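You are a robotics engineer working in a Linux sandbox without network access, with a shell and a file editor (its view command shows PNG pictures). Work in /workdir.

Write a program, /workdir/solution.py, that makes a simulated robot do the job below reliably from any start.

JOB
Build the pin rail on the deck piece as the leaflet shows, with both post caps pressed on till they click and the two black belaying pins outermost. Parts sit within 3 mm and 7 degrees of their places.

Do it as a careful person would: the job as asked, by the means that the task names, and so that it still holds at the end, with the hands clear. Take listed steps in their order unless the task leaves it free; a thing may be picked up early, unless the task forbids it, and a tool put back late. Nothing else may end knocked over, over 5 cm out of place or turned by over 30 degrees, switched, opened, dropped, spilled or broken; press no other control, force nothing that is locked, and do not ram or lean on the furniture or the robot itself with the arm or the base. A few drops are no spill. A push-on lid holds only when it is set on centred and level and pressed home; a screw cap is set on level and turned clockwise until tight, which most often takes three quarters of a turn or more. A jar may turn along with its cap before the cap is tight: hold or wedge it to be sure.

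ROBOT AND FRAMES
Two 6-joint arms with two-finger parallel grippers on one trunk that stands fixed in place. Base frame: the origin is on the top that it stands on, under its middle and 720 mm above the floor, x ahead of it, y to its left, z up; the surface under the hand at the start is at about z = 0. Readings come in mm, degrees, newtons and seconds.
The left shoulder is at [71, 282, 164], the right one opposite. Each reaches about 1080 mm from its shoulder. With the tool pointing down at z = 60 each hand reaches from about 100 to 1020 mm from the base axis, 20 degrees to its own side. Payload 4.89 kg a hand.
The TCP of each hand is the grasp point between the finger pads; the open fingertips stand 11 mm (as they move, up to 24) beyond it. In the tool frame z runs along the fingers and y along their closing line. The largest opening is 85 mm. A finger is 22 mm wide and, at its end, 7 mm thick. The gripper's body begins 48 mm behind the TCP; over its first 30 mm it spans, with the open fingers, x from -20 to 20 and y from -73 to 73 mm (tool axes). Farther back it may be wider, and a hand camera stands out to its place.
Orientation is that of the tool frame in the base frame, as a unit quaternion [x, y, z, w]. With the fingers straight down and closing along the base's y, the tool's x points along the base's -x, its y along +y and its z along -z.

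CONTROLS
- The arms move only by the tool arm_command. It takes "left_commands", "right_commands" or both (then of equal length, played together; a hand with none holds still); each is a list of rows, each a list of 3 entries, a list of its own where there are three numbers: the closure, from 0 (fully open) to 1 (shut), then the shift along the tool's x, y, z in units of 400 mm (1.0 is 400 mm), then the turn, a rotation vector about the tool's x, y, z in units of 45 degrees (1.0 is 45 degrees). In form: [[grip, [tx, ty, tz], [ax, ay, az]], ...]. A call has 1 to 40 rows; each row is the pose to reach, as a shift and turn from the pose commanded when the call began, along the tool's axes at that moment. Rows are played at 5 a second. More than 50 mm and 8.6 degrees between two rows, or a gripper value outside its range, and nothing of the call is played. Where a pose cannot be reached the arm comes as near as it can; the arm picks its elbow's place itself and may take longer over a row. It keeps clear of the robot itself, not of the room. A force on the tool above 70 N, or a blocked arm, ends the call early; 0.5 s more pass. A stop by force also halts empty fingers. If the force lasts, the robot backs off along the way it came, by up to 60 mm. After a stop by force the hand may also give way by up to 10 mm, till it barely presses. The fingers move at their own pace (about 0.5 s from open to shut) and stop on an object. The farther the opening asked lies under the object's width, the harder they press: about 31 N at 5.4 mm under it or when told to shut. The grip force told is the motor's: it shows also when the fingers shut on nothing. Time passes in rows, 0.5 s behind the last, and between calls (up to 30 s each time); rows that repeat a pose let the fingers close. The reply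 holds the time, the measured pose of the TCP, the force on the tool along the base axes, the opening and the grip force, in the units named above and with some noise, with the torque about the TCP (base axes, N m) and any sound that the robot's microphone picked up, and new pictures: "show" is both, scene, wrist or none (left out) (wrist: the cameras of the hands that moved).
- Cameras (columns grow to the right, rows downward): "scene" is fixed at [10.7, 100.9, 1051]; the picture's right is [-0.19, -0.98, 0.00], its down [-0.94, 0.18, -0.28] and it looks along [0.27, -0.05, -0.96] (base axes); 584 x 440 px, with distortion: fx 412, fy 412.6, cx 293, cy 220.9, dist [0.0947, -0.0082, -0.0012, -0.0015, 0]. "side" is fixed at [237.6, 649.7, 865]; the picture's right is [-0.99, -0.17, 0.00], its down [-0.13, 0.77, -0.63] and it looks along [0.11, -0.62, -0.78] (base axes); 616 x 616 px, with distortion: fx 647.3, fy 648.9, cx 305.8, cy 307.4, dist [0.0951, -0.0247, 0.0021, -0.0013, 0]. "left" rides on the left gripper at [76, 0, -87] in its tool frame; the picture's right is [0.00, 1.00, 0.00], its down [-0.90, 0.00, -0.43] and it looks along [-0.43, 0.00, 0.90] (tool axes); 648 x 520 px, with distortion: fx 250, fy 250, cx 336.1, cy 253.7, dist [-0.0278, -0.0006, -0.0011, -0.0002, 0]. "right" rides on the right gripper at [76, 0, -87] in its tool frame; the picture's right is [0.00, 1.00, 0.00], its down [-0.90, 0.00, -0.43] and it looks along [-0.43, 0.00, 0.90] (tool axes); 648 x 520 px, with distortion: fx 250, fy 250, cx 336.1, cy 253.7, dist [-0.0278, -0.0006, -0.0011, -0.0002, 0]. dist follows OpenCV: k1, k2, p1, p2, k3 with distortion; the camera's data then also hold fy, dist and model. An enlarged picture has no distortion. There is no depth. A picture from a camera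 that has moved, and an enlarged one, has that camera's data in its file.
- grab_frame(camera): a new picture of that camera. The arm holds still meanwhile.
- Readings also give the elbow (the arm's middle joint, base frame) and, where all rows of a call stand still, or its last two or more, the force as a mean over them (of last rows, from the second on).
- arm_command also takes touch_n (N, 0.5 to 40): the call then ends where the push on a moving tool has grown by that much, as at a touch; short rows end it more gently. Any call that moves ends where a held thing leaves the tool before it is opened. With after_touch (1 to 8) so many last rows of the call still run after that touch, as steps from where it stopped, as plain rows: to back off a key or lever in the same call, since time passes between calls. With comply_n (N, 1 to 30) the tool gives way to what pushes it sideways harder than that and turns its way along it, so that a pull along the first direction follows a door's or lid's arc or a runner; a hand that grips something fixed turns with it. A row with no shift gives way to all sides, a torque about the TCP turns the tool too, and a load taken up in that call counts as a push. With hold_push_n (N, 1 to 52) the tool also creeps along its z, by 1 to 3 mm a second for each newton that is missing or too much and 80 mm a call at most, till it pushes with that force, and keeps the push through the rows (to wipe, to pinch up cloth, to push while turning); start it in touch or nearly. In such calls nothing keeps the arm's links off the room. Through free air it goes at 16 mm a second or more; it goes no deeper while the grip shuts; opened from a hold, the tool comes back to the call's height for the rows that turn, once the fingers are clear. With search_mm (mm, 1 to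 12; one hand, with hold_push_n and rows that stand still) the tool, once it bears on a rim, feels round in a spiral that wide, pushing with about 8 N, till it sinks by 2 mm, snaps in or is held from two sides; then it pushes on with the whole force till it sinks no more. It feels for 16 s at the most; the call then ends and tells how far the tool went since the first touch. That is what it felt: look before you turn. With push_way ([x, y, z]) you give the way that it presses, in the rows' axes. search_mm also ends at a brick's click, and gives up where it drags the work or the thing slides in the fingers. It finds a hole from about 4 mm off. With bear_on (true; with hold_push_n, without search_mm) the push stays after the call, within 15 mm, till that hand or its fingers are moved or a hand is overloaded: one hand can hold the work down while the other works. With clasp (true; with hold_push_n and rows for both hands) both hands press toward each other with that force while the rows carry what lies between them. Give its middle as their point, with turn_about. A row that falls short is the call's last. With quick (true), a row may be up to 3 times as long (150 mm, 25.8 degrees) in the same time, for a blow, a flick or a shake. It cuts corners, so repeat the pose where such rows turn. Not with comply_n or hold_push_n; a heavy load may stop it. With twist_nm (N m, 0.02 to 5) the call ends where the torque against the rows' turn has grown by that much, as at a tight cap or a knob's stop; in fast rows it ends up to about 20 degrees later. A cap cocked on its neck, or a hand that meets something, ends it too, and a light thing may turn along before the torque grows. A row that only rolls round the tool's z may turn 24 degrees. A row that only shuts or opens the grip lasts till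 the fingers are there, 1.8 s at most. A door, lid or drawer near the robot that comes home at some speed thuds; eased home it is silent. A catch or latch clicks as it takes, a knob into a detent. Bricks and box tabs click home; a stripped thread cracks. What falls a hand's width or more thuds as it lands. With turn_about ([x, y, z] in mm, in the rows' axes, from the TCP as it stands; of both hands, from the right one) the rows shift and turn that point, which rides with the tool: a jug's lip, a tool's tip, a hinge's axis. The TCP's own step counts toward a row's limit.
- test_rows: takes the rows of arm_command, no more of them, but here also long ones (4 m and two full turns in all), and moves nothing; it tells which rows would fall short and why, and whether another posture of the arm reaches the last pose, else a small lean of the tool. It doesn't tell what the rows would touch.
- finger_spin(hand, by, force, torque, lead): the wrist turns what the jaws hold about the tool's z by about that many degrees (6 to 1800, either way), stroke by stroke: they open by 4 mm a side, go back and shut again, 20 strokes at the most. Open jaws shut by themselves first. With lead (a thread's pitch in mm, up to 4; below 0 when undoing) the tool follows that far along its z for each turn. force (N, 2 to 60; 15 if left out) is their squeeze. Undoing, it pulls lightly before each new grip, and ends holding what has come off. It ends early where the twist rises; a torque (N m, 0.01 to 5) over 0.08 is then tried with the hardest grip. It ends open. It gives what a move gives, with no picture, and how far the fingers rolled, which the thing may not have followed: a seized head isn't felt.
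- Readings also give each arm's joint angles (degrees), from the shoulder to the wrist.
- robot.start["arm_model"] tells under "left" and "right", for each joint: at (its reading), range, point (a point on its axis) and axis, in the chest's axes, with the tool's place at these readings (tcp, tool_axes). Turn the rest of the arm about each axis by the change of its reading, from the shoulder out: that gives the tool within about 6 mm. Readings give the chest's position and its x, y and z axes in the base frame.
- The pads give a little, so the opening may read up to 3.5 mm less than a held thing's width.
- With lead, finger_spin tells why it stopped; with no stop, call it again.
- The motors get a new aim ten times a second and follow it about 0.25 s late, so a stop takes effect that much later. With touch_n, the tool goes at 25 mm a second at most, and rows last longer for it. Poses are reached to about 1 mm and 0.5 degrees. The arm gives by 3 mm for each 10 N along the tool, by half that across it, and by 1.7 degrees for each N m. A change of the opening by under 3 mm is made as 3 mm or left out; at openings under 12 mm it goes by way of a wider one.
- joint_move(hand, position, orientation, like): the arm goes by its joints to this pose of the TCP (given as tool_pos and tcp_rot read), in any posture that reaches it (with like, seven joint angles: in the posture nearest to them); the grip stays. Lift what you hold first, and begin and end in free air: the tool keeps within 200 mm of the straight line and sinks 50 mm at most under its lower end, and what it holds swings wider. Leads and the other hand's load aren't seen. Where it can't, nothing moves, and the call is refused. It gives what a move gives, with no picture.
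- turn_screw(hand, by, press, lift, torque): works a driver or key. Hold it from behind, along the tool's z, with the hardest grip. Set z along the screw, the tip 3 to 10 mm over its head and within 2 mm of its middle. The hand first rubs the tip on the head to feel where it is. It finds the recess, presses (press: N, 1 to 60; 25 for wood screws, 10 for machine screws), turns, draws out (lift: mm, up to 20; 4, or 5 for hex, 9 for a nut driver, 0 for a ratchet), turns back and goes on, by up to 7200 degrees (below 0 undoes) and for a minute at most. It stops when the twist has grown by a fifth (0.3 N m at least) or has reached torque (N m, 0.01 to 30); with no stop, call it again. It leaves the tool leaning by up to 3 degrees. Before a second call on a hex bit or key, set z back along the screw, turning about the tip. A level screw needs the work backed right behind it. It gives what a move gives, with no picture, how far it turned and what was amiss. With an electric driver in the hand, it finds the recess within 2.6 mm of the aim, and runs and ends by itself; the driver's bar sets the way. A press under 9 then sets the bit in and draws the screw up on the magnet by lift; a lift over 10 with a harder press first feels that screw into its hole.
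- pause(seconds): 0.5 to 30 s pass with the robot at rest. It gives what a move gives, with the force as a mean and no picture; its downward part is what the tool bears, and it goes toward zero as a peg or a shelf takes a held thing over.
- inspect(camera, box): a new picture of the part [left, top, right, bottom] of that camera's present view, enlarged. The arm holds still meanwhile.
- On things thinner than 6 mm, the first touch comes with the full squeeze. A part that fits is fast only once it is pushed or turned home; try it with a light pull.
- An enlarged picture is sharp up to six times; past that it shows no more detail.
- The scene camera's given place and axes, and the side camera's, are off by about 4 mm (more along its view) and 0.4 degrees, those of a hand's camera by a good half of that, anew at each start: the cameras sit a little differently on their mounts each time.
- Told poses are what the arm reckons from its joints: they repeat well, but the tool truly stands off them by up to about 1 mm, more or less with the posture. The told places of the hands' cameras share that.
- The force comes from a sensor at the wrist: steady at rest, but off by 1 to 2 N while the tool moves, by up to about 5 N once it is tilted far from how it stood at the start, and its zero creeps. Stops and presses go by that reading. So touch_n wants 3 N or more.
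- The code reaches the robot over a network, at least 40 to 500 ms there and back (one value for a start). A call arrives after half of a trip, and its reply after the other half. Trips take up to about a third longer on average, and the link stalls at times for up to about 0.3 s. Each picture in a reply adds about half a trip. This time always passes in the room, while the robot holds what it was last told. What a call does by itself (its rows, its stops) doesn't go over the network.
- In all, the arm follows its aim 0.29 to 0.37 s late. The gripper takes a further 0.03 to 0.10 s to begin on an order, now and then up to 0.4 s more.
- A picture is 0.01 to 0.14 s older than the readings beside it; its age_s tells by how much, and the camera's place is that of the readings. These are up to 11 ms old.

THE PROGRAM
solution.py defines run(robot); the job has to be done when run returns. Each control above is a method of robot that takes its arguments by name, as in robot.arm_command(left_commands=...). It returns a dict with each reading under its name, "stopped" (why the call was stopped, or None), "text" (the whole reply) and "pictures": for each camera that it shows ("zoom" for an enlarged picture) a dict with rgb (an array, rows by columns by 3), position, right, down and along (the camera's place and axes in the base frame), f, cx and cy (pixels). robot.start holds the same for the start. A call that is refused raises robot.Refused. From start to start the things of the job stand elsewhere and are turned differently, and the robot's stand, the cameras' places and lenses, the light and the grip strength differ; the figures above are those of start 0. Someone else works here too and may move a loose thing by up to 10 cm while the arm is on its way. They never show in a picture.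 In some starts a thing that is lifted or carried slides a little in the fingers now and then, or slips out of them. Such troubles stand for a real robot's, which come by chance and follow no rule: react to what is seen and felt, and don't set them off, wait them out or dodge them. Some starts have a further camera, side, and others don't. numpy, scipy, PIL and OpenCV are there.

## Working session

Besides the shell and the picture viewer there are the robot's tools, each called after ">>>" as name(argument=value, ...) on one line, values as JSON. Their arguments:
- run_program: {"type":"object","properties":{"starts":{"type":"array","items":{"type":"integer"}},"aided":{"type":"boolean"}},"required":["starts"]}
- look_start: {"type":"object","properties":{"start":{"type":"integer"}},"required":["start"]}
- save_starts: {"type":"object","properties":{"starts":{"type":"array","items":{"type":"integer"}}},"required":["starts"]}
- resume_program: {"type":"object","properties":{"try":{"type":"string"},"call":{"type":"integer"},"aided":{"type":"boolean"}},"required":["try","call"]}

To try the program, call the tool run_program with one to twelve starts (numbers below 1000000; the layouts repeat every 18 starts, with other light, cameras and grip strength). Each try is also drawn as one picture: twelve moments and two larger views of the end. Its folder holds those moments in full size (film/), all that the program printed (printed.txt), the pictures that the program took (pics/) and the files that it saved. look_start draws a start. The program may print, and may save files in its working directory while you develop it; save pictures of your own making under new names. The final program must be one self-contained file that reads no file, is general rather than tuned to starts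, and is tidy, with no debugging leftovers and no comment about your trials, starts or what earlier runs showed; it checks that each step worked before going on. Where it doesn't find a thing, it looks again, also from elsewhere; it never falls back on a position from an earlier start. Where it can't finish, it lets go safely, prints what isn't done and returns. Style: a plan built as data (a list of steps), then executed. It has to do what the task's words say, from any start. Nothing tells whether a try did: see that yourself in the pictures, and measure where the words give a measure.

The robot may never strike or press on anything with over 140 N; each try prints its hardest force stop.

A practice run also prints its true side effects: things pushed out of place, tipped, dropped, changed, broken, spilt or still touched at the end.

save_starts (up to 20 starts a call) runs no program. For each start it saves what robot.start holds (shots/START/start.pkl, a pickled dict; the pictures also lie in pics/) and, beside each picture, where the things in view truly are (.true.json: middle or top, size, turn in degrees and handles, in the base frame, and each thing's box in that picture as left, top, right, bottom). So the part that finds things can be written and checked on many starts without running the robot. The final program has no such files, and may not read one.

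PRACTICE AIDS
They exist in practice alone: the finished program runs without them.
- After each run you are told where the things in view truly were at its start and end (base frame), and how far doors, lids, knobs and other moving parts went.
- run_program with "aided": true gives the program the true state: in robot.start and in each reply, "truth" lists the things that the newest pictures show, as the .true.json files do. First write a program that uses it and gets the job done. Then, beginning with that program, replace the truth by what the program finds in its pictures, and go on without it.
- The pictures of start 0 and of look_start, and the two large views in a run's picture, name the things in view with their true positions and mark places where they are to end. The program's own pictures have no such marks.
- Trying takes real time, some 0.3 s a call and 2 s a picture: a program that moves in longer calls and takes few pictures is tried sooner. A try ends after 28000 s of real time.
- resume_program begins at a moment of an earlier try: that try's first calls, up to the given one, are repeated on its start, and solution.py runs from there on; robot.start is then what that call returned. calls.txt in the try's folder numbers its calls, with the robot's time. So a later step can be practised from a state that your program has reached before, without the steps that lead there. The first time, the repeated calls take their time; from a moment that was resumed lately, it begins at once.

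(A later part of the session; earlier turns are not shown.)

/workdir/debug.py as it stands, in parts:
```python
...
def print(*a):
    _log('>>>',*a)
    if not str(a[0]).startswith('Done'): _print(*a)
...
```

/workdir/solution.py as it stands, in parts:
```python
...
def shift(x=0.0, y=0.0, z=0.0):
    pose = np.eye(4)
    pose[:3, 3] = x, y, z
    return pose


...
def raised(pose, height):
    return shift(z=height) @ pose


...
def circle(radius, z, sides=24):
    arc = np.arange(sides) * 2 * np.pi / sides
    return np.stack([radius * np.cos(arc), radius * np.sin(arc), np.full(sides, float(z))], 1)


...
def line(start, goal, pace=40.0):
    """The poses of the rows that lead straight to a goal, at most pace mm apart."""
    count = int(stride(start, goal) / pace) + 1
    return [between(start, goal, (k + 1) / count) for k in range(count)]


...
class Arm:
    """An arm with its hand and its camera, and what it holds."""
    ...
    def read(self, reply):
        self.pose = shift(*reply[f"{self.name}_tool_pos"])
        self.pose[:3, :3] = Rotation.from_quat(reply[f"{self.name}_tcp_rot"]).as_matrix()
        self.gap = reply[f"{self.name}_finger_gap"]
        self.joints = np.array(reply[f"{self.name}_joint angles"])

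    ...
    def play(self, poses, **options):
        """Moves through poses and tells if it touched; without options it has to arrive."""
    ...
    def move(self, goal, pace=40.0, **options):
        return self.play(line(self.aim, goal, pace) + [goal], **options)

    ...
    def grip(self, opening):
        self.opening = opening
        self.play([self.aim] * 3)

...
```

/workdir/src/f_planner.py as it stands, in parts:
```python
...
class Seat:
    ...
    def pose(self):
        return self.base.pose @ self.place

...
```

>>> resume_program(try="030_start200", call=340, aided=true)

```text
start 200: the program ran to its end; ended at 551 s after 3 calls; force stops 0; side effects: bitts pin5 is still touched; bitts pin0 does not stay where it was left; bitts pin3 does not stay where it was left; bitts pin1 does not stay where it was left; picture: runs/031_start200/film.png
truly, at the start (base frame, mm): bitt post middle [390.0, 125.0, 60.0], turned -90.0 degrees; bitt post middle [390.0, 180.0, 60.0], turned -90.0 degrees; pin rail middle [202.0, -171.0, 13.0], turned -85.0 degrees; iron belaying pin middle [395.0, -280.0, 40.0], turned -90.0 degrees; wooden belaying pin middle [395.0, -225.0, 40.0], turned -90.0 degrees; wooden belaying pin middle [330.0, -225.0, 40.0], turned -90.0 degrees; wooden belaying pin middle [330.0, -280.0, 40.0], turned -90.0 degrees; wooden belaying pin middle [265.0, -280.0, 40.0], turned -90.0 degrees; iron belaying pin middle [265.0, -225.0, 40.0], turned -90.0 degrees; post cap middle [220.0, 142.0, 21.0], turned 147.0 degrees; post cap middle [319.0, 205.0, 21.0], turned 45.0 degrees; pin rail leaflet middle [611.0, -38.0, 133.0], turned -92.0 degrees; deck piece middle [330.0, -50.0, 22.0], turned -90.0 degrees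; pin rail board middle [340.0, -50.0, 16.0], turned -90.0 degrees
truly, at the end (base frame, mm): bitt post middle [332.0, -154.0, 71.0], turned -89.0 degrees; bitt post middle [330.0, 55.0, 71.0], turned -89.0 degrees; pin rail middle [332.0, -49.0, 107.0], turned -89.0 degrees; iron belaying pin middle [333.0, -120.0, 113.0], turned -139.0 degrees; wooden belaying pin middle [332.0, -91.0, 113.0], turned 107.0 degrees; wooden belaying pin middle [331.0, -7.0, 113.0], turned -165.0 degrees; wooden belaying pin middle [332.0, -64.0, 113.0], turned -74.0 degrees; wooden belaying pin middle [331.0, -36.0, 113.0], turned 166.0 degrees; iron belaying pin middle [331.0, 20.0, 114.0], turned -135.0 degrees; post cap middle [330.0, 55.0, 126.0], turned 150.0 degrees; post cap middle [333.0, -154.0, 127.0], turned 46.0 degrees; deck piece middle [330.0, -50.0, 22.0], turned -90.0 degrees; pin rail board middle [340.0, -50.0, 16.0], turned -90.0 degrees; pin rail leaflet middle [611.0, -38.0, 133.0], turned -92.0 degrees
[331.8, 19.6, 142.6] [0.1, 0.4, -0.1] stopped in row 36 (right hand): the force on the tool changed by as much as was asked; the commanded pose now lies on the row's line, as far along as the tool got
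331,107y-90t0 332,116y165t4 332,113y108t5 332,113y-133t2 331,113y-134t3 331,113y106t1 331,114y-135t0 [331.8, 19.7, 142.7] [-0.1, 0.6, -0.5]
330,107y-90t1 330,113y-165t3 330,113y110t1 330,113y165t0 329,113y-127t4 330,113y69t2 331,114y-135t0 [331.9, 19.7, 142.7] [0.0, 0.6, 0.1]
330,107y-90t1 330,114y-135t4 330,113y103t1 330,113y-166t2 330,113y-73t1 330,113y165t2 331,114y-135t0 [331.9, 19.7, 142.8] [-0.2, 0.1, -0.1]
```

```bash
cd /workdir && cat > ex7h.py <<'E'


def run(robot):
    np.set_printoptions(precision=1,suppress=True,linewidth=200)
    arm=Arm.__new__(Arm); arm.robot,arm.name=robot,'right'; arm.read(robot.start); arm.aim=arm.pose; arm.opening=0; arm.load=None; arm.clicks=0
    P0=arm.pose.copy(); last={}
    def state():
        T=sorted((t for t in robot.grab_frame(camera='right')['truth'] if 'centre' in t and t['centre'][2]>100 and 'leaflet' not in t['name'] and 'cap' not in t['name']),key=lambda t:(t['name']!='pin rail',t['centre'][1]))
        kick=0
        for t in T[1:]:
            k=round((t['centre'][1]+120)/28)
            if k<5: kick=max(kick,abs(last.get(k,t['yaw'])-t['yaw'])); last[k]=t['yaw']
        return ' '.join(f"{t['centre'][0]:.0f},{t['centre'][2]:.0f}y{t['yaw']:.0f}t{t['tilt']}" for t in T),kick
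E
cat src/[a-d]_*.py ex7h.py > solution.py; cat >> solution.py <<'E'
    print(P0[:3,3],state()); arm.grip(0); s,k=state(); print(s,k)
    for n,(x,y) in enumerate([(0,0)]*4+[(.6,0)]*4+[(1.2,0)]*4+[(0,1)]*3+[(0,-1)]*3):
        if k>3: break
        goal=shift(x,y,-35)@P0; arm.play([raised(goal,38)]+[raised(goal,35)]*2); J=circle(.5,0,4)
        poses=[shift(*J[k%4]*(z>1.5)+(0,0,z))@goal for k,z in enumerate(np.arange(35,-9,-1.2))]
        arm.play(poses[:26],touch_n=4); a=state(); arm.play(poses[26:],touch_n=4); s,k=state(); print(x,y,a[1],arm.pose[:3,3],s,k)
        if k>3: break
        arm.move(raised(goal,35),4); s,k=state()
        if k: print('  out',s,k)
E
```

```text
(no output)
```

>>> resume_program(try="030_start200", call=339, aided=true)

```text
start 200: the program ran to its end; ended at 541 s after 3 calls; force stops 0; side effects: bitts pin5 is still touched; picture: runs/032_start200/film.png
truly, at the start (base frame, mm): bitt post middle [390.0, 125.0, 60.0], turned -90.0 degrees; bitt post middle [390.0, 180.0, 60.0], turned -90.0 degrees; pin rail middle [202.0, -171.0, 13.0], turned -85.0 degrees; iron belaying pin middle [395.0, -280.0, 40.0], turned -90.0 degrees; wooden belaying pin middle [395.0, -225.0, 40.0], turned -90.0 degrees; wooden belaying pin middle [330.0, -225.0, 40.0], turned -90.0 degrees; wooden belaying pin middle [330.0, -280.0, 40.0], turned -90.0 degrees; wooden belaying pin middle [265.0, -280.0, 40.0], turned -90.0 degrees; iron belaying pin middle [265.0, -225.0, 40.0], turned -90.0 degrees; post cap middle [220.0, 142.0, 21.0], turned 147.0 degrees; post cap middle [319.0, 205.0, 21.0], turned 45.0 degrees; pin rail leaflet middle [611.0, -38.0, 133.0], turned -92.0 degrees; deck piece middle [330.0, -50.0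, 22.0], turned -90.0 degrees; pin rail board middle [340.0, -50.0, 16.0], turned -90.0 degrees
truly, at the end (base frame, mm): bitt post middle [331.0, -154.0, 71.0], turned -90.0 degrees; bitt post middle [330.0, 54.0, 71.0], turned -90.0 degrees; pin rail middle [331.0, -50.0, 107.0], turned -89.0 degrees; iron belaying pin middle [332.0, -120.0, 113.0], turned -44.0 degrees; wooden belaying pin middle [332.0, -92.0, 113.0], turned 45.0 degrees; wooden belaying pin middle [331.0, -8.0, 113.0], turned -104.0 degrees; wooden belaying pin middle [332.0, -64.0, 113.0], turned -36.0 degrees; wooden belaying pin middle [332.0, -35.0, 113.0], turned -14.0 degrees; iron belaying pin middle [331.0, 21.0, 148.0], turned -150.0 degrees; post cap middle [331.0, 54.0, 126.0], turned 149.0 degrees; post cap middle [332.0, -154.0, 126.0], turned 45.0 degrees; deck piece middle [330.0, -50.0, 22.0], turned -90.0 degrees; pin rail board middle [340.0, -50.0, 16.0], turned -90.0 degrees; pin rail leaflet middle [611.0, -38.0, 133.0], turned -92.0 degrees
[331.5  19.9 181.3] ('331,107y-90t0 331,113y-15t3 331,113y76t1 331,113y-14t2 331,113y14t2 331,113y-133t1 331,148y-150t0', 0)
331,107y-89t0 331,113y-44t3 331,114y46t3 330,113y-23t2 330,113y-7t1 330,113y-104t3 331,148y-150t0 30.0
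```

```bash
cd /workdir && cp solution.py tmp/ex7_loop.py && cat src/[a-d]_*.py ex7h.py > solution.py; cat >> solution.py <<'E'
    print(P0[:3,3],arm.gap,state()); robot.pause(seconds=1); print(state())
E
sed -n 288,323p runs/030_start200/calls.txt | awk '{printf "%s %s %s; ",$1,$2,substr($4,1,4)}'
```

```text
288 457.6 insp; 289 458.3 test; 290 459.9 arm_; 291 467.3 arm_; 292 467.4 insp; 293 469.1 arm_; 294 471.1 arm_; 295 471.2 insp; 296 471.6 test; 297 471.8 test; 298 472.4 test; 299 476.0 arm_; 300 476.1 insp; 301 477.5 arm_; 302 480.5 arm_; 303 482.1 arm_; 304 483.8 arm_; 305 485.8 arm_; 306 485.9 test; 307 486.4 test; 308 492.4 arm_; 309 493.4 arm_; 310 493.5 insp; 311 494.2 test; 312 495.8 arm_; 313 502.9 arm_; 314 503.0 insp; 315 504.6 arm_; 316 506.0 arm_; 317 506.0 insp; 318 507.6 arm_; 319 507.7 insp; 320 509.4 arm_; 321 511.4 arm_; 322 511.6 insp; 323 512.0 test; 
```

>>> resume_program(try="030_start200", call=312, aided=true)

```text
start 200: the program ran to its end; ended at 498 s after 3 calls; force stops 0; side effects: bitts pin2 is still touched; picture: runs/033_start200/film.png
truly, at the start (base frame, mm): bitt post middle [390.0, 125.0, 60.0], turned -90.0 degrees; bitt post middle [390.0, 180.0, 60.0], turned -90.0 degrees; pin rail middle [202.0, -171.0, 13.0], turned -85.0 degrees; iron belaying pin middle [395.0, -280.0, 40.0], turned -90.0 degrees; wooden belaying pin middle [395.0, -225.0, 40.0], turned -90.0 degrees; wooden belaying pin middle [330.0, -225.0, 40.0], turned -90.0 degrees; wooden belaying pin middle [330.0, -280.0, 40.0], turned -90.0 degrees; wooden belaying pin middle [265.0, -280.0, 40.0], turned -90.0 degrees; iron belaying pin middle [265.0, -225.0, 40.0], turned -90.0 degrees; post cap middle [220.0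, 142.0, 21.0], turned 147.0 degrees; post cap middle [319.0, 205.0, 21.0], turned 45.0 degrees; pin rail leaflet middle [611.0, -38.0, 133.0], turned -92.0 degrees; deck piece middle [330.0, -50.0, 22.0], turned -90.0 degrees; pin rail board middle [340.0, -50.0, 16.0], turned -90.0 degrees
truly, at the end (base frame, mm): bitt post middle [331.0, -153.0, 71.0], turned -90.0 degrees; bitt post middle [331.0, 55.0, 71.0], turned -90.0 degrees; pin rail middle [331.0, -49.0, 107.0], turned -90.0 degrees; iron belaying pin middle [331.0, -119.0, 113.0], turned -150.0 degrees; wooden belaying pin middle [331.0, -91.0, 113.0], turned -149.0 degrees; wooden belaying pin middle [332.0, -7.0, 148.0], turned -90.0 degrees; wooden belaying pin middle [331.0, -63.0, 113.0], turned -150.0 degrees; wooden belaying pin middle [331.0, -35.0, 113.0], turned -150.0 degrees; iron belaying pin middle [266.0, -225.0, 40.0], turned -90.0 degrees; post cap middle [331.0, 55.0, 126.0], turned 148.0 degrees; post cap middle [331.0, -153.0, 126.0], turned 45.0 degrees; deck piece middle [330.0, -50.0, 22.0], turned -90.0 degrees; pin rail board middle [340.0, -50.0, 16.0], turned -90.0 degrees; pin rail leaflet middle [611.0, -38.0, 133.0], turned -92.0 degrees
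[332.9  -7.4 180.4] 11.2 ('331,107y-90t0 331,113y-150t0 331,113y-149t0 331,113y-150t0 331,113y-150t0 332,148y-90t0', 0)
('331,107y-90t0 331,113y-150t0 331,113y-149t0 331,113y-150t0 331,113y-150t0 332,148y-90t0', 0)
```

```bash
cd /workdir && sed -i 's/if k<5: kick/if k<4: kick/' ex7h.py; cat > ex8.py <<'E'
    state(); rng=np.random.default_rng(SEED); J=circle(.5,0,4)
    class End(Exception): pass
    def chk(tag):
        s,k=state()
        if k>1: print(n,tag,(arm.pose-P0)[:3,3],s,k)
        if k>6:
            robot.pause(seconds=2); state(); robot.pause(seconds=1)
            if state()[1]>3: raise End
    try:
      for n in range(30):
        x,y=(0,0) if n<2 else rng.normal((-.3,0),.6)
        goal=shift(x,y,-35)@P0; arm.play(line(arm.aim,raised(goal,38),10)+[raised(goal,35)]*2)
        poses=[shift(*J[k%4]*(z>1.5)+(0,0,z))@goal for k,z in enumerate(np.arange(35,-9,-1.2))]
        t=arm.play(poses[:25],touch_n=4); chk('descent')
        if not t:
            arm.play(poses[25:],touch_n=4); chk('touch')
            g=arm.pose; arm.play([raised(g,3),g,g]); chk('settle')
            arm.grip(18); chk('release'); arm.grip(0); chk('regrip')
        arm.move(raised(goal,35),4); chk('out')
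    except End: print('rattle',n,x,y)
E
cat src/[a-d]_*.py ex7h.py ex8.py | sed s/SEED/1/ > solution.py
```

```text
(no output)
```

>>> resume_program(try="030_start200", call=312, aided=true)

```text
start 200: the program ran to its end; ended at 1014 s after 383 calls; force stops 0; side effects: bitts pin2 is still touched; picture: runs/034_start200/film.png
truly, at the start (base frame, mm): bitt post middle [390.0, 125.0, 60.0], turned -90.0 degrees; bitt post middle [390.0, 180.0, 60.0], turned -90.0 degrees; pin rail middle [202.0, -171.0, 13.0], turned -85.0 degrees; iron belaying pin middle [395.0, -280.0, 40.0], turned -90.0 degrees; wooden belaying pin middle [395.0, -225.0, 40.0], turned -90.0 degrees; wooden belaying pin middle [330.0, -225.0, 40.0], turned -90.0 degrees; wooden belaying pin middle [330.0, -280.0, 40.0], turned -90.0 degrees; wooden belaying pin middle [265.0, -280.0, 40.0], turned -90.0 degrees; iron belaying pin middle [265.0, -225.0, 40.0], turned -90.0 degrees; post cap middle [220.0, 142.0, 21.0], turned 147.0 degrees; post cap middle [319.0, 205.0, 21.0], turned 45.0 degrees; pin rail leaflet middle [611.0, -38.0, 133.0], turned -92.0 degrees; deck piece middle [330.0, -50.0, 22.0], turned -90.0 degrees; pin rail board middle [340.0, -50.0, 16.0], turned -90.0 degrees
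truly, at the end (base frame, mm): bitt post middle [331.0, -153.0, 71.0], turned -90.0 degrees; bitt post middle [331.0, 55.0, 71.0], turned -90.0 degrees; pin rail middle [332.0, -49.0, 107.0], turned -90.0 degrees; wooden belaying pin middle [331.0, -92.0, 113.0], turned -150.0 degrees; wooden belaying pin middle [332.0, -8.0, 148.0], turned -125.0 degrees; wooden belaying pin middle [331.0, -64.0, 113.0], turned -150.0 degrees; wooden belaying pin middle [331.0, -36.0, 113.0], turned -150.0 degrees; iron belaying pin middle [266.0, -225.0, 40.0], turned -90.0 degrees; post cap middle [331.0, 55.0, 126.0], turned 148.0 degrees; deck piece middle [331.0, -49.0, 22.0], turned -90.0 degrees; pin rail board middle [341.0, -50.0, 16.0], turned -90.0 degrees; pin rail leaflet middle [611.0, -38.0, 133.0], turned -92.0 degrees
```

```bash
cd /workdir && cat src/[a-d]_*.py ex7h.py > solution.py; cat >> solution.py <<'E'
    print(P0[:3,3],arm.gap,state()); robot.pause(seconds=1); print(state())
E
cp solution.py tmp/watch.py
```

```text
(no output)
```

>>> resume_program(try="030_start200", call=318, aided=true)

```text
start 200: the program ran to its end; ended at 509 s after 3 calls; force stops 0; side effects: bitts pin2 is still touched; picture: runs/035_start200/film.png
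truly, at the start (base frame, mm): bitt post middle [390.0, 125.0, 60.0], turned -90.0 degrees; bitt post middle [390.0, 180.0, 60.0], turned -90.0 degrees; pin rail middle [202.0, -171.0, 13.0], turned -85.0 degrees; iron belaying pin middle [395.0, -280.0, 40.0], turned -90.0 degrees; wooden belaying pin middle [395.0, -225.0, 40.0], turned -90.0 degrees; wooden belaying pin middle [330.0, -225.0, 40.0], turned -90.0 degrees; wooden belaying pin middle [330.0, -280.0, 40.0], turned -90.0 degrees; wooden belaying pin middle [265.0, -280.0, 40.0], turned -90.0 degrees; iron belaying pin middle [265.0, -225.0, 40.0], turned -90.0 degrees; post cap middle [220.0, 142.0, 21.0], turned 147.0 degrees; post cap middle [319.0, 205.0, 21.0], turned 45.0 degrees; pin rail leaflet middle [611.0, -38.0, 133.0], turned -92.0 degrees; deck piece middle [330.0, -50.0, 22.0], turned -90.0 degrees; pin rail board middle [340.0, -50.0, 16.0], turned -90.0 degrees
truly, at the end (base frame, mm): bitt post middle [331.0, 55.0, 71.0], turned -90.0 degrees; pin rail middle [332.0, -49.0, 107.0], turned -90.0 degrees; iron belaying pin middle [332.0, -119.0, 113.0], turned -150.0 degrees; wooden belaying pin middle [332.0, -7.0, 113.0], turned -90.0 degrees; wooden belaying pin middle [332.0, -63.0, 113.0], turned -150.0 degrees; wooden belaying pin middle [332.0, -35.0, 113.0], turned -150.0 degrees; iron belaying pin middle [266.0, -225.0, 40.0], turned -90.0 degrees; post cap middle [332.0, 54.0, 126.0], turned 148.0 degrees; post cap middle [332.0, -153.0, 126.0], turned 45.0 degrees; deck piece middle [331.0, -50.0, 22.0], turned -90.0 degrees; pin rail board middle [340.0, -50.0, 16.0], turned -90.0 degrees; pin rail leaflet middle [611.0, -38.0, 133.0], turned -92.0 degrees
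[332.8  -7.3 145. ] 11.2 ('332,107y-90t1 332,113y-150t1 332,113y-149t1 332,113y-150t1 332,113y-90t0', 0)
('332,107y-90t1 332,113y-150t1 332,113y-149t1 332,113y-150t1 332,113y-90t0', 0)
```

```bash
cd /workdir; cat src/[a-d]_*.py ex7h.py > solution.py; cat >> solution.py <<'E'
    state(); N=shift(-.8,0,0)@P0; out=[]
    for n,d in enumerate([0]*8+[.3]*6+[.6]*6+[1]*6+[1.5]*6):
        if n: g=shift(d,0,0)@P0; arm.play([raised(N,3),N,N]); arm.grip(0); arm.play([raised(g,3),g,g])
        a=state()[0][:13]; arm.grip(19); s,k=state(); out.append(f'{d}:{arm.pose[0,3]:.1f} {a[:3]}{a[-2:]} k{k:.0f}')
        if k>6:
            robot.pause(seconds=2); state(); robot.pause(seconds=1)
            if state()[1]>3: out.append('RATTLE'); break
    print(' | '.join(out))
E
```

```text
(no output)
```

>>> resume_program(try="030_start200", call=318, aided=true)

```text
start 200: the program ran to its end; ended at 514 s after 8 calls; force stops 0; side effects: none; picture: runs/036_start200/film.png
truly, at the start (base frame, mm): bitt post middle [390.0, 125.0, 60.0], turned -90.0 degrees; bitt post middle [390.0, 180.0, 60.0], turned -90.0 degrees; pin rail middle [202.0, -171.0, 13.0], turned -85.0 degrees; iron belaying pin middle [395.0, -280.0, 40.0], turned -90.0 degrees; wooden belaying pin middle [395.0, -225.0, 40.0], turned -90.0 degrees; wooden belaying pin middle [330.0, -225.0, 40.0], turned -90.0 degrees; wooden belaying pin middle [330.0, -280.0, 40.0], turned -90.0 degrees; wooden belaying pin middle [265.0, -280.0, 40.0], turned -90.0 degrees; iron belaying pin middle [265.0, -225.0, 40.0], turned -90.0 degrees; post cap middle [220.0, 142.0, 21.0], turned 147.0 degrees; post cap middle [319.0, 205.0, 21.0], turned 45.0 degrees; pin rail leaflet middle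 [611.0, -38.0, 133.0], turned -92.0 degrees; deck piece middle [330.0, -50.0, 22.0], turned -90.0 degrees; pin rail board middle [340.0, -50.0, 16.0], turned -90.0 degrees
truly, at the end (base frame, mm): bitt post middle [329.0, 55.0, 71.0], turned -90.0 degrees; pin rail middle [329.0, -49.0, 107.0], turned -90.0 degrees; iron belaying pin middle [330.0, -118.0, 113.0], turned 75.0 degrees; wooden belaying pin middle [329.0, -7.0, 113.0], turned -133.0 degrees; wooden belaying pin middle [330.0, -63.0, 113.0], turned 164.0 degrees; iron belaying pin middle [266.0, -225.0, 40.0], turned -90.0 degrees; post cap middle [328.0, 55.0, 127.0], turned 148.0 degrees; post cap middle [330.0, -154.0, 126.0], turned 45.0 degrees; deck piece middle [331.0, -50.0, 22.0], turned -90.0 degrees; pin rail board middle [340.0, -50.0, 16.0], turned -90.0 degrees; pin rail leaflet middle [611.0, -38.0, 133.0], turned -92.0 degrees
0:332.7 332t1 k315 | RATTLE
```

```bash
cd /workdir && ./build.sh && cat src/*.py | cmp - solution.py && echo clean && wc -l src/*.py && cat build.sh
```

```text
1984 solution.py
clean
  215 src/a_geometry.py
  124 src/b_models.py
  402 src/c_vision.py
  300 src/d_arm.py
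  280 src/e_bench.py
  260 src/f_planner.py
  403 src/g_job.py
 1984 total
#!/bin/sh
# ./build.sh        -> final solution.py ; ./build.sh dev [extra.py] -> with logging
cd /workdir
if [ "$1" = dev ]; then cat src/*.py debug.py $2 > solution.py; else cat src/*.py > solution.py; fi
python3 -c "import solution" && wc -l solution.py
```

```bash
cd /workdir && cat src/g_job.py
```

```text
# ---------------------------------------------------------------- building

PECKS = ((0, 0), (0, 0), (0, 0.8), (0.7, -0.4), (-0.7, -0.4))
# A fit or a plan that breaks down on odd numbers is a setback like any other.
SETBACKS = (Trouble, ValueError, cv2.error)

Step = namedtuple("Step", "stage name action seat")


def misfit(part, pose):
    """How far a part's ends are from their places at a pose: sideways, and upward."""
    errors = min((carry(part.pose, part.ends) - carry(pose @ turn(x=flip), part.ends)
                  for flip in part.kind.flips), key=norm)
    return norm(errors[:, :2], axis=1).max(), errors[:, 2].max()


def aligns(view, bodies, freedom):
    """Moves a view's camera so that bodies lie on their edges, and tells whether that worked."""
    before = view.pose
    worked = fit([(view, body) for body in bodies], {view: freedom}) > FOUND
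    if not worked:
        view.pose = before
    return worked


def shows_at(view, part, pose, tolerance):
    """Whether a view shows a part at a pose, and no higher than a tolerance over it."""
    known, part.pose = part.pose, pose
    sureness = match([view], part, Freedom(shift(*part.centre), 0.5, 0.5, 3, 0.7, 0.7, 0.5))
    sideways, height = misfit(part, pose)
    part.pose = known
    return sureness > FOUND and sideways < 2.5 and height < tolerance


class Builder:
    """Carries out the steps of the plan on a bench."""

    def __init__(self, bench):
        self.bench, self.planner = bench, Planner(bench)
        self.done = {}

    @property
    def built(self):
        return [self.bench.deck, *dict.fromkeys(self.done.values())]

    @property
    def firm(self):
        return [body for body in self.built if not body.kind or body.kind.spins is not ROUND]

    def loose_parts(self, kind):
        return [part for part in self.bench.parts if part.kind is kind and part not in self.built]

    def lose(self, part, why):
        self.bench.forget(part)
        self.done = {name: other for name, other in self.done.items() if other is not part}
        return Trouble(f"the {part.kind.name} {why}")

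    # Measuring

    def slide_build(self, move, share=1.0):
        """Moves the deck and all on it along the board, by a share of a move."""
        frame = self.bench.deck.pose
        change = inv(frame) @ move @ frame
        step = share * np.r_[change[:2, 3], 0, 0, 0, turn_of(change)[2]]
        for body in self.built:
            body.pose = nudged(body.pose, frame, step)

    def find_deck(self):
        """Looks whether the deck has been moved with all that is on it, and takes note of it."""
        deck, steps = self.bench.deck, np.linspace(-1, 1, 15)
        view, known = self.bench.view_of(deck.centre + circle(220, 40)), deck.pose
        view.blockers = [body for body in view.blockers if body not in self.built]
        searches = [Search([view], body) for body in self.firm]
        view.blockers += self.built
        for far, yaws in ((105, range(-32, 33, 8)), (14, range(-6, 7, 2))):
            moves = [nudged(np.eye(4), deck.pose, (x, y, 0, 0, 0, yaw))
                     for x, y, yaw in product(far * steps, far * steps, yaws)]
            self.slide_build(max(moves, key=lambda move: sum(
                search.overlap(move @ search.body.pose) for search in searches)))
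        free = dict.fromkeys(self.built, Freedom(deck.pose, 5, 5, 0.01, 0.001, 0.001, 3))
        if fit([(view, body) for body in self.firm], free, (8, 6) + WIDE) < 0.7:
            self.slide_build(known @ inv(deck.pose))

    def sight(self, view, seat):
        """A seat's pose as a view has it, or None: from all that is firm round it, then its rim."""
        start, on_deck = view.pose, seat.base is self.bench.deck
        marks = self.firm if on_deck else self.bench.holders(seat.kind)
        rim = [body for body in marks if body.meets(seat.part, 3)] or marks
        frame = raised(placed(np.eye(4), seat.pose[:3, 3]), seat.entry)
        if not aligns(view, marks, Freedom(frame, 2, 2, 0.7, 0.15, 0.15, 0.4)):
            return None
        aligns(view, rim, Freedom(frame, 0.5, 0.5, 0.01, 0.01, 0.01, 0.1))
        move, view.pose = start @ inv(view.pose), start
        seen = move @ seat.pose
        if on_deck:
            self.slide_build(move, 0.5)
        return seen

    def measure(self, arm, seat, doubtful):
        """Finds how the held part sits in the fingers; returns the seat as this hand sees it.

        A hand's own camera can hardly tell how far off the part is, so in doubt the other helps.
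        """
        part = arm.load
        points = seat.framing(part)
        view = self.bench.look(arm, points)
        expected = part.pose = arm.pose @ arm.hold
        sureness = find_held([view], part, arm.pose)
        seen = self.sight(view, seat)
        leaning = part.kind is not RAIL and lean_of(arm.pose) > 10
        if doubtful or leaning or sureness < SURE or norm(misfit(part, expected)) > 2.5:
            with suppress(NoWay):
                other = self.bench.view_of(swept(points, box(*3 * [(-15, 15)])), part)
                if seen is not None and (also := self.sight(other, seat)) is not None:
                    other.pose = seen @ inv(also) @ other.pose
                part.pose = expected
                sureness = find_held([view, other], part, arm.pose)
        if sureness < FOUND:
            raise Trouble(f"the {part.kind.name} is not to be made out in the fingers")
        arm.hold = inv(arm.pose) @ part.pose
        return seen

    def is_seated(self, part, seat, tolerance, view=None):
        """Whether a part is in its seat; where a view leaves doubt, it is looked at again."""
        part.pose = seat.pose
        view = view or self.bench.look(self.bench.arm, seat.framing(part))
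        for looks_left in (2, 1, 0):
            seen = self.sight(view, seat)
            if seen is None:
                self.find_deck()
            part.pose = seat.pose
            if seen is not None and shows_at(view, part, seen, tolerance):
                return True
            if looks_left:
                view = self.bench.view_of(seat.framing(part), part)
        return False

    # Handling

    def confirm(self, arm, part):
        """Sees that a part is still where it was, and takes its place from this hand's camera."""
        view, known = self.bench.look(arm, swept(part.extent, square(15, 0))), part.at(part.pose)
        if track([view], part, Freedom(shift(*part.centre), 4, 4, 0.7, 0.7, 0.7, 3)) > FOUND:
            gone = norm(part.centre - known.centre) > 6
            self.bench.rest(part)
        else:
            part.pose = known.pose
            gone = filled([view], part) < 0.3 and view.shows(part.points, part).mean() > 0.3
        if gone:
            raise self.lose(part, "is not to be seen where it was")

    def pick(self, grasp):
        arm, part, grip, opening, back = grasp
        self.planner.tried.append(part.pose @ grip)
        self.bench.travel(arm, shift(*60 * back) @ part.pose @ grip, opening)
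        self.confirm(arm, part)
        pose = part.pose @ grip
        if not hand_fits(pose, opening, -0.5, self.bench.obstacles(arm, part)):
            raise NoWay(f"seen closely, the {part.kind.name} leaves the fingers no room")
        arm.move(shift(*55 * back) @ pose)
        arm.move(shift(*6 * back) @ pose, 5, touch_n=5)
        if apart(arm.pose, pose)[0] < 9:
            arm.move(pose, 2.5, touch_n=4)
        arrived = apart(arm.pose, pose)[0] < 3
        if arrived:
            arm.grip(0)
        if arrived and 3 < arm.gap < span(part, grip) + 3:
            hold = inv(arm.pose) @ part.pose
            arm.load, arm.hold = part, shift(y=-(hold @ grip)[1, 3]) @ hold
        else:
            arm.grip(opening)
        arm.move(shift(*LIFT * back) @ pose, 10)
        if not arm.load:
            raise self.lose(part, "was not between the fingers" if arrived
                            else "was not reached, as the fingers touched something")

    def hover(self, arm, goals):
        """Carries the held part over one of these goals; returns it and the part's pose there."""
        for goal, pose in self.planner.reachable_endings(arm, arm.load, inv(arm.hold), goals):
            above = raised(pose @ inv(arm.hold), goal.entry + HOVER)
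            with suppress(NoWay):
                if stride(arm.pose, above) > 40:
                    self.bench.travel(arm, above, 0)
                elif stride(arm.pose, above) > 5:
                    arm.move(above, 10)
                self.bench.arm = arm
                return goal, pose
        raise NoWay(f"the hand has no room for the {arm.load.kind.name} as it is held")

    def lower(self, arm, pose, entry):
        """Lowers the held part till it bears, jiggling it; tells if it came down to a pose."""
        goal, height = pose @ inv(arm.hold), entry + 3
        arm.settle(raised(goal, height), arm.load.extent)
        for peck, (x, y) in enumerate(PECKS):
            jiggle = np.roll(circle(0.5, 0, 4), peck, 0)
            poses = [shift(*jiggle[k % 4] * (z > 1.5) + (x, y, z)) @ goal
                     for k, z in enumerate(np.arange(height, -9, -1.2))]
            arm.play(poses, touch_n=arm.load.kind.push)
            height = misfit(arm.load, pose)[1] + 1.5
            if height < 4.5:
                return True
        return False

    def is_home(self, arm, seat, seen):
        """Whether the held part shows in its seat; if it bends the seat aside, the hand yields."""
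        for _ in range(3):
            view = self.bench.look(arm, seat.framing(arm.load))
            pushed = self.sight(view, seat)
            if not shows_at(view, arm.load, seen if pushed is None else pushed, 3):
                return False
            if pushed is None or norm(relief := (seen - pushed)[:2, 3]) < seat.most_bend:
                break
            arm.settle(shift(*relief) @ arm.pose, arm.load.extent)
        return True

    def insert(self, arm, seat):
        """Brings the held part from over a seat into it, measuring anew before each try."""
        part = arm.load
        for attempt in range(5):
            seen, start = self.measure(arm, seat, doubtful=attempt > 0), arm.pose
            if seen is None:
                self.find_deck()
            _, pose = self.hover(arm, [seat])
            if seen is None or stride(arm.pose, start) > 40:
                continue
            pose = seen @ inv(seat.pose) @ pose
            if self.lower(arm, pose, seat.entry) and self.is_home(arm, seat, seen):
                return
            arm.move(raised(arm.aim, seat.entry + HOVER - misfit(part, pose)[1]), 5)
        raise Trouble(f"the {part.kind.name} does not go into its seat")

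    def release(self, arm):
        part, arm.load = arm.load, None
        arm.grip(max(round(arm.gap), span(part, inv(arm.hold))) + LET_GO)
        arm.move(shift(*50 * upward(arm.aim)) @ arm.aim, 12)

    def put_down(self, arm, depth):
        """Lowers the held part till it touches, and lets it go."""
        arm.move(raised(arm.aim, -depth), 3, touch_n=4)
        self.bench.forget(arm.load)
        self.release(arm)

    def deliver(self, arm, goals):
        """Leaves the held part at one of these goals."""
        part, (goal, _) = arm.load, self.hover(arm, goals)
        if isinstance(goal, Place):
            self.put_down(arm, goal.entry + HOVER + 30)
            return
        self.insert(arm, goal)
        self.release(arm)
        if not self.is_seated(part, goal, 2.0):
            raise self.lose(part, "does not sit in its seat")

    def free_hand(self, arm):
        """After trouble: a part that is still held is put down, and the hand draws back."""
        ways = (lambda: arm.grip(0),
                lambda: self.deliver(arm, self.planner.stands(arm.load)),
                lambda: self.deliver(arm, self.planner.places(arm.load)[:24]),
                lambda: self.put_down(arm, arm.pose[2, 3]))
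        for way in ways:
            if arm.load:
                with suppress(*SETBACKS):
                    way()
            if arm.load and arm.gap < 2.5:
                self.bench.forget(arm.load)
                arm.load = None
        things = self.bench.obstacles(arm, arm.load, as_they_stand=True)
        with suppress(Trouble):
            if not any(arm.passage(things).climbs(arm.aim)):
                arm.move(arm.aim @ shift(z=-40), 5, touch_n=6)
            self.bench.park(arm)

    # The actions that steps name

    def mount(self, seat):
        """Takes a loose part, by way of a handier place if need be, and sets it into a seat."""
        name = seat.kind.name
        for _ in range(4):
            if self.bench.hints or not self.loose_parts(seat.kind):
                self.bench.survey()
            parts = self.loose_parts(seat.kind)
            if not parts:
                raise Trouble(f"no loose {name} is to be seen")
            for part in parts:
                if norm(misfit(part, seat.pose)) < 4:
                    if self.is_seated(part, seat, 2.0):
                        return part
                    raise self.lose(part, "does not sit in its seat")
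            move = self.planner.next_move(parts, seat)
            if move is None:
                raise self.lose(parts[0], "lies where no hand can take it")
            grasp, goal = move
            self.pick(grasp)
            self.deliver(grasp.arm, [goal])
            if goal is seat:
                return grasp.part
        raise Trouble(f"the {name} does not come to lie handily")

    def press(self, seat):
        """Presses a cap home with the shut fingertips, harder each time, till it clicks."""
        bench = self.bench
        cap = min((part for part in self.built if part.kind is CAP),
                  key=lambda part: misfit(part, seat.pose))
        touches = [shift(z=CAP_HEIGHT + fingertip(0)) @ turn(z=yaw) @ DOWN for yaw in (0, 90, -90)]
        for arm, touch in cheapest_first((bench.effort(arm, seat.pose @ touch), arm, touch)
                                         for arm, touch in product(bench.arms, touches)):
            pose = seat.pose @ touch
            if (arm.linkage.fits(pose, 0, 1, bench.obstacles(arm, cap))
                    and bench.take_turn(arm).reaches(pose)):
                break
        else:
            raise Trouble("no hand has room to press the cap")
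        bench.travel(arm, raised(pose, 45), 40)
        if not self.is_seated(cap, seat, 4.5):
            raise self.lose(cap, "does not sit on its post")
        pose = seat.pose @ touch
        bench.travel(arm, raised(pose, 25), 0)
        arm.move(raised(pose, 8), 10)
        arm.move(raised(pose, -2), 2, touch_n=4)
        arm.clicks = 0
        for force in (30, 42, 52):
            arm.play([arm.aim] * 10, hold_push_n=force)
            if arm.clicks:
                break
        arm.move(raised(arm.aim, 40), 10)
        bench.travel(arm, raised(pose, 45), 40)
        if not self.is_seated(cap, seat, 2.0 if arm.clicks else 1.0):
            raise Trouble("the cap has not clicked home")
        return cap

    # Carrying out

    def is_due(self, step, plan):
        """Whether a step is still open while all earlier stages are done."""
        return step.name not in self.done and all(
            other.name in self.done for other in plan if other.stage < step.stage)

    def attempt(self, step, number):
        try:
            if number > 1:
                self.find_deck()
            part = step.action(self, step.seat)
        except SETBACKS as trouble:
            print(f"Trouble with '{step.name}': {trouble}")
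            for arm in sorted(self.bench.arms, key=lambda arm: bool(arm.load)):
                self.free_hand(arm)
        else:
            self.done[step.name] = part
            self.planner.tried.clear()
            self.bench.looks.clear()
            print(f"Done: {step.name}")

    def review(self, plan):
        """Looks over the whole build; steps whose part is not in its seat are open again."""
        view = self.bench.view_of(np.vstack([body.extent for body in self.built]))
        for step in plan:
            part = self.done.get(step.name)
            if part and not self.is_seated(part, step.seat, 3.0, view):
                print(f"Trouble with '{step.name}': {self.lose(part, 'has left its seat')}")

    def carry_out(self, plan, rounds=3, tries=5):
        for _ in range(rounds):
            for step, number in product(plan, range(tries)):
                if self.is_due(step, plan):
                    self.attempt(step, number)
            self.review(plan)
            if len(self.done) == len(plan):
                return


def make_plan(deck):
    """The leaflet's stages in their order; each seat is a pose on the top of the deck."""
    mount, press = Builder.mount, Builder.press
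    sides = list(zip(("right", "left"), MORTISES))
    pins = [BLACK_PIN] + 4 * [WOODEN_PIN] + [BLACK_PIN]
    return [
        *(Step(1, f"set the {side} post", mount, Seat(POST, deck, shift(0, y, -15), entry=15))
          for side, y in sides),
        Step(2, "lay the rail", mount,
             Seat(RAIL, deck, shift(z=72) @ turn(z=90) @ turn(y=90), entry=22, most_lean=50)),
        *(Step(3, f"set the {side} cap", mount,
               Seat(CAP, deck, shift(0, y, 81), entry=6, most_lean=25)) for side, y in sides),
        *(Step(4, f"press the {side} cap", press, Seat(CAP, deck, shift(0, y, 79), entry=8))
          for side, y in sides),
        *(Step(5, f"set a {kind.name} in hole {number}", mount,
               Seat(kind, deck, shift(0, y, 47), entry=32, most_lean=25, most_bend=0.4))
          for number, (kind, y) in enumerate(zip(pins, PIN_HOLES), 1)),
    ]


def run(robot):
    bench = Bench(robot)
    plan, builder = make_plan(bench.deck), Builder(bench)
    try:
        bench.begin([step.seat.kind for step in plan if step.action is Builder.mount])
        builder.carry_out(plan)
    except SETBACKS as trouble:
        print(f"Stopping: {trouble}")
    for arm in bench.arms:
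        with suppress(Trouble):
            bench.park(arm)
    undone = [step.name for step in plan if step.name not in builder.done]
    print("Not done: " + ", ".join(undone) if undone else "The pin rail is built.")
```

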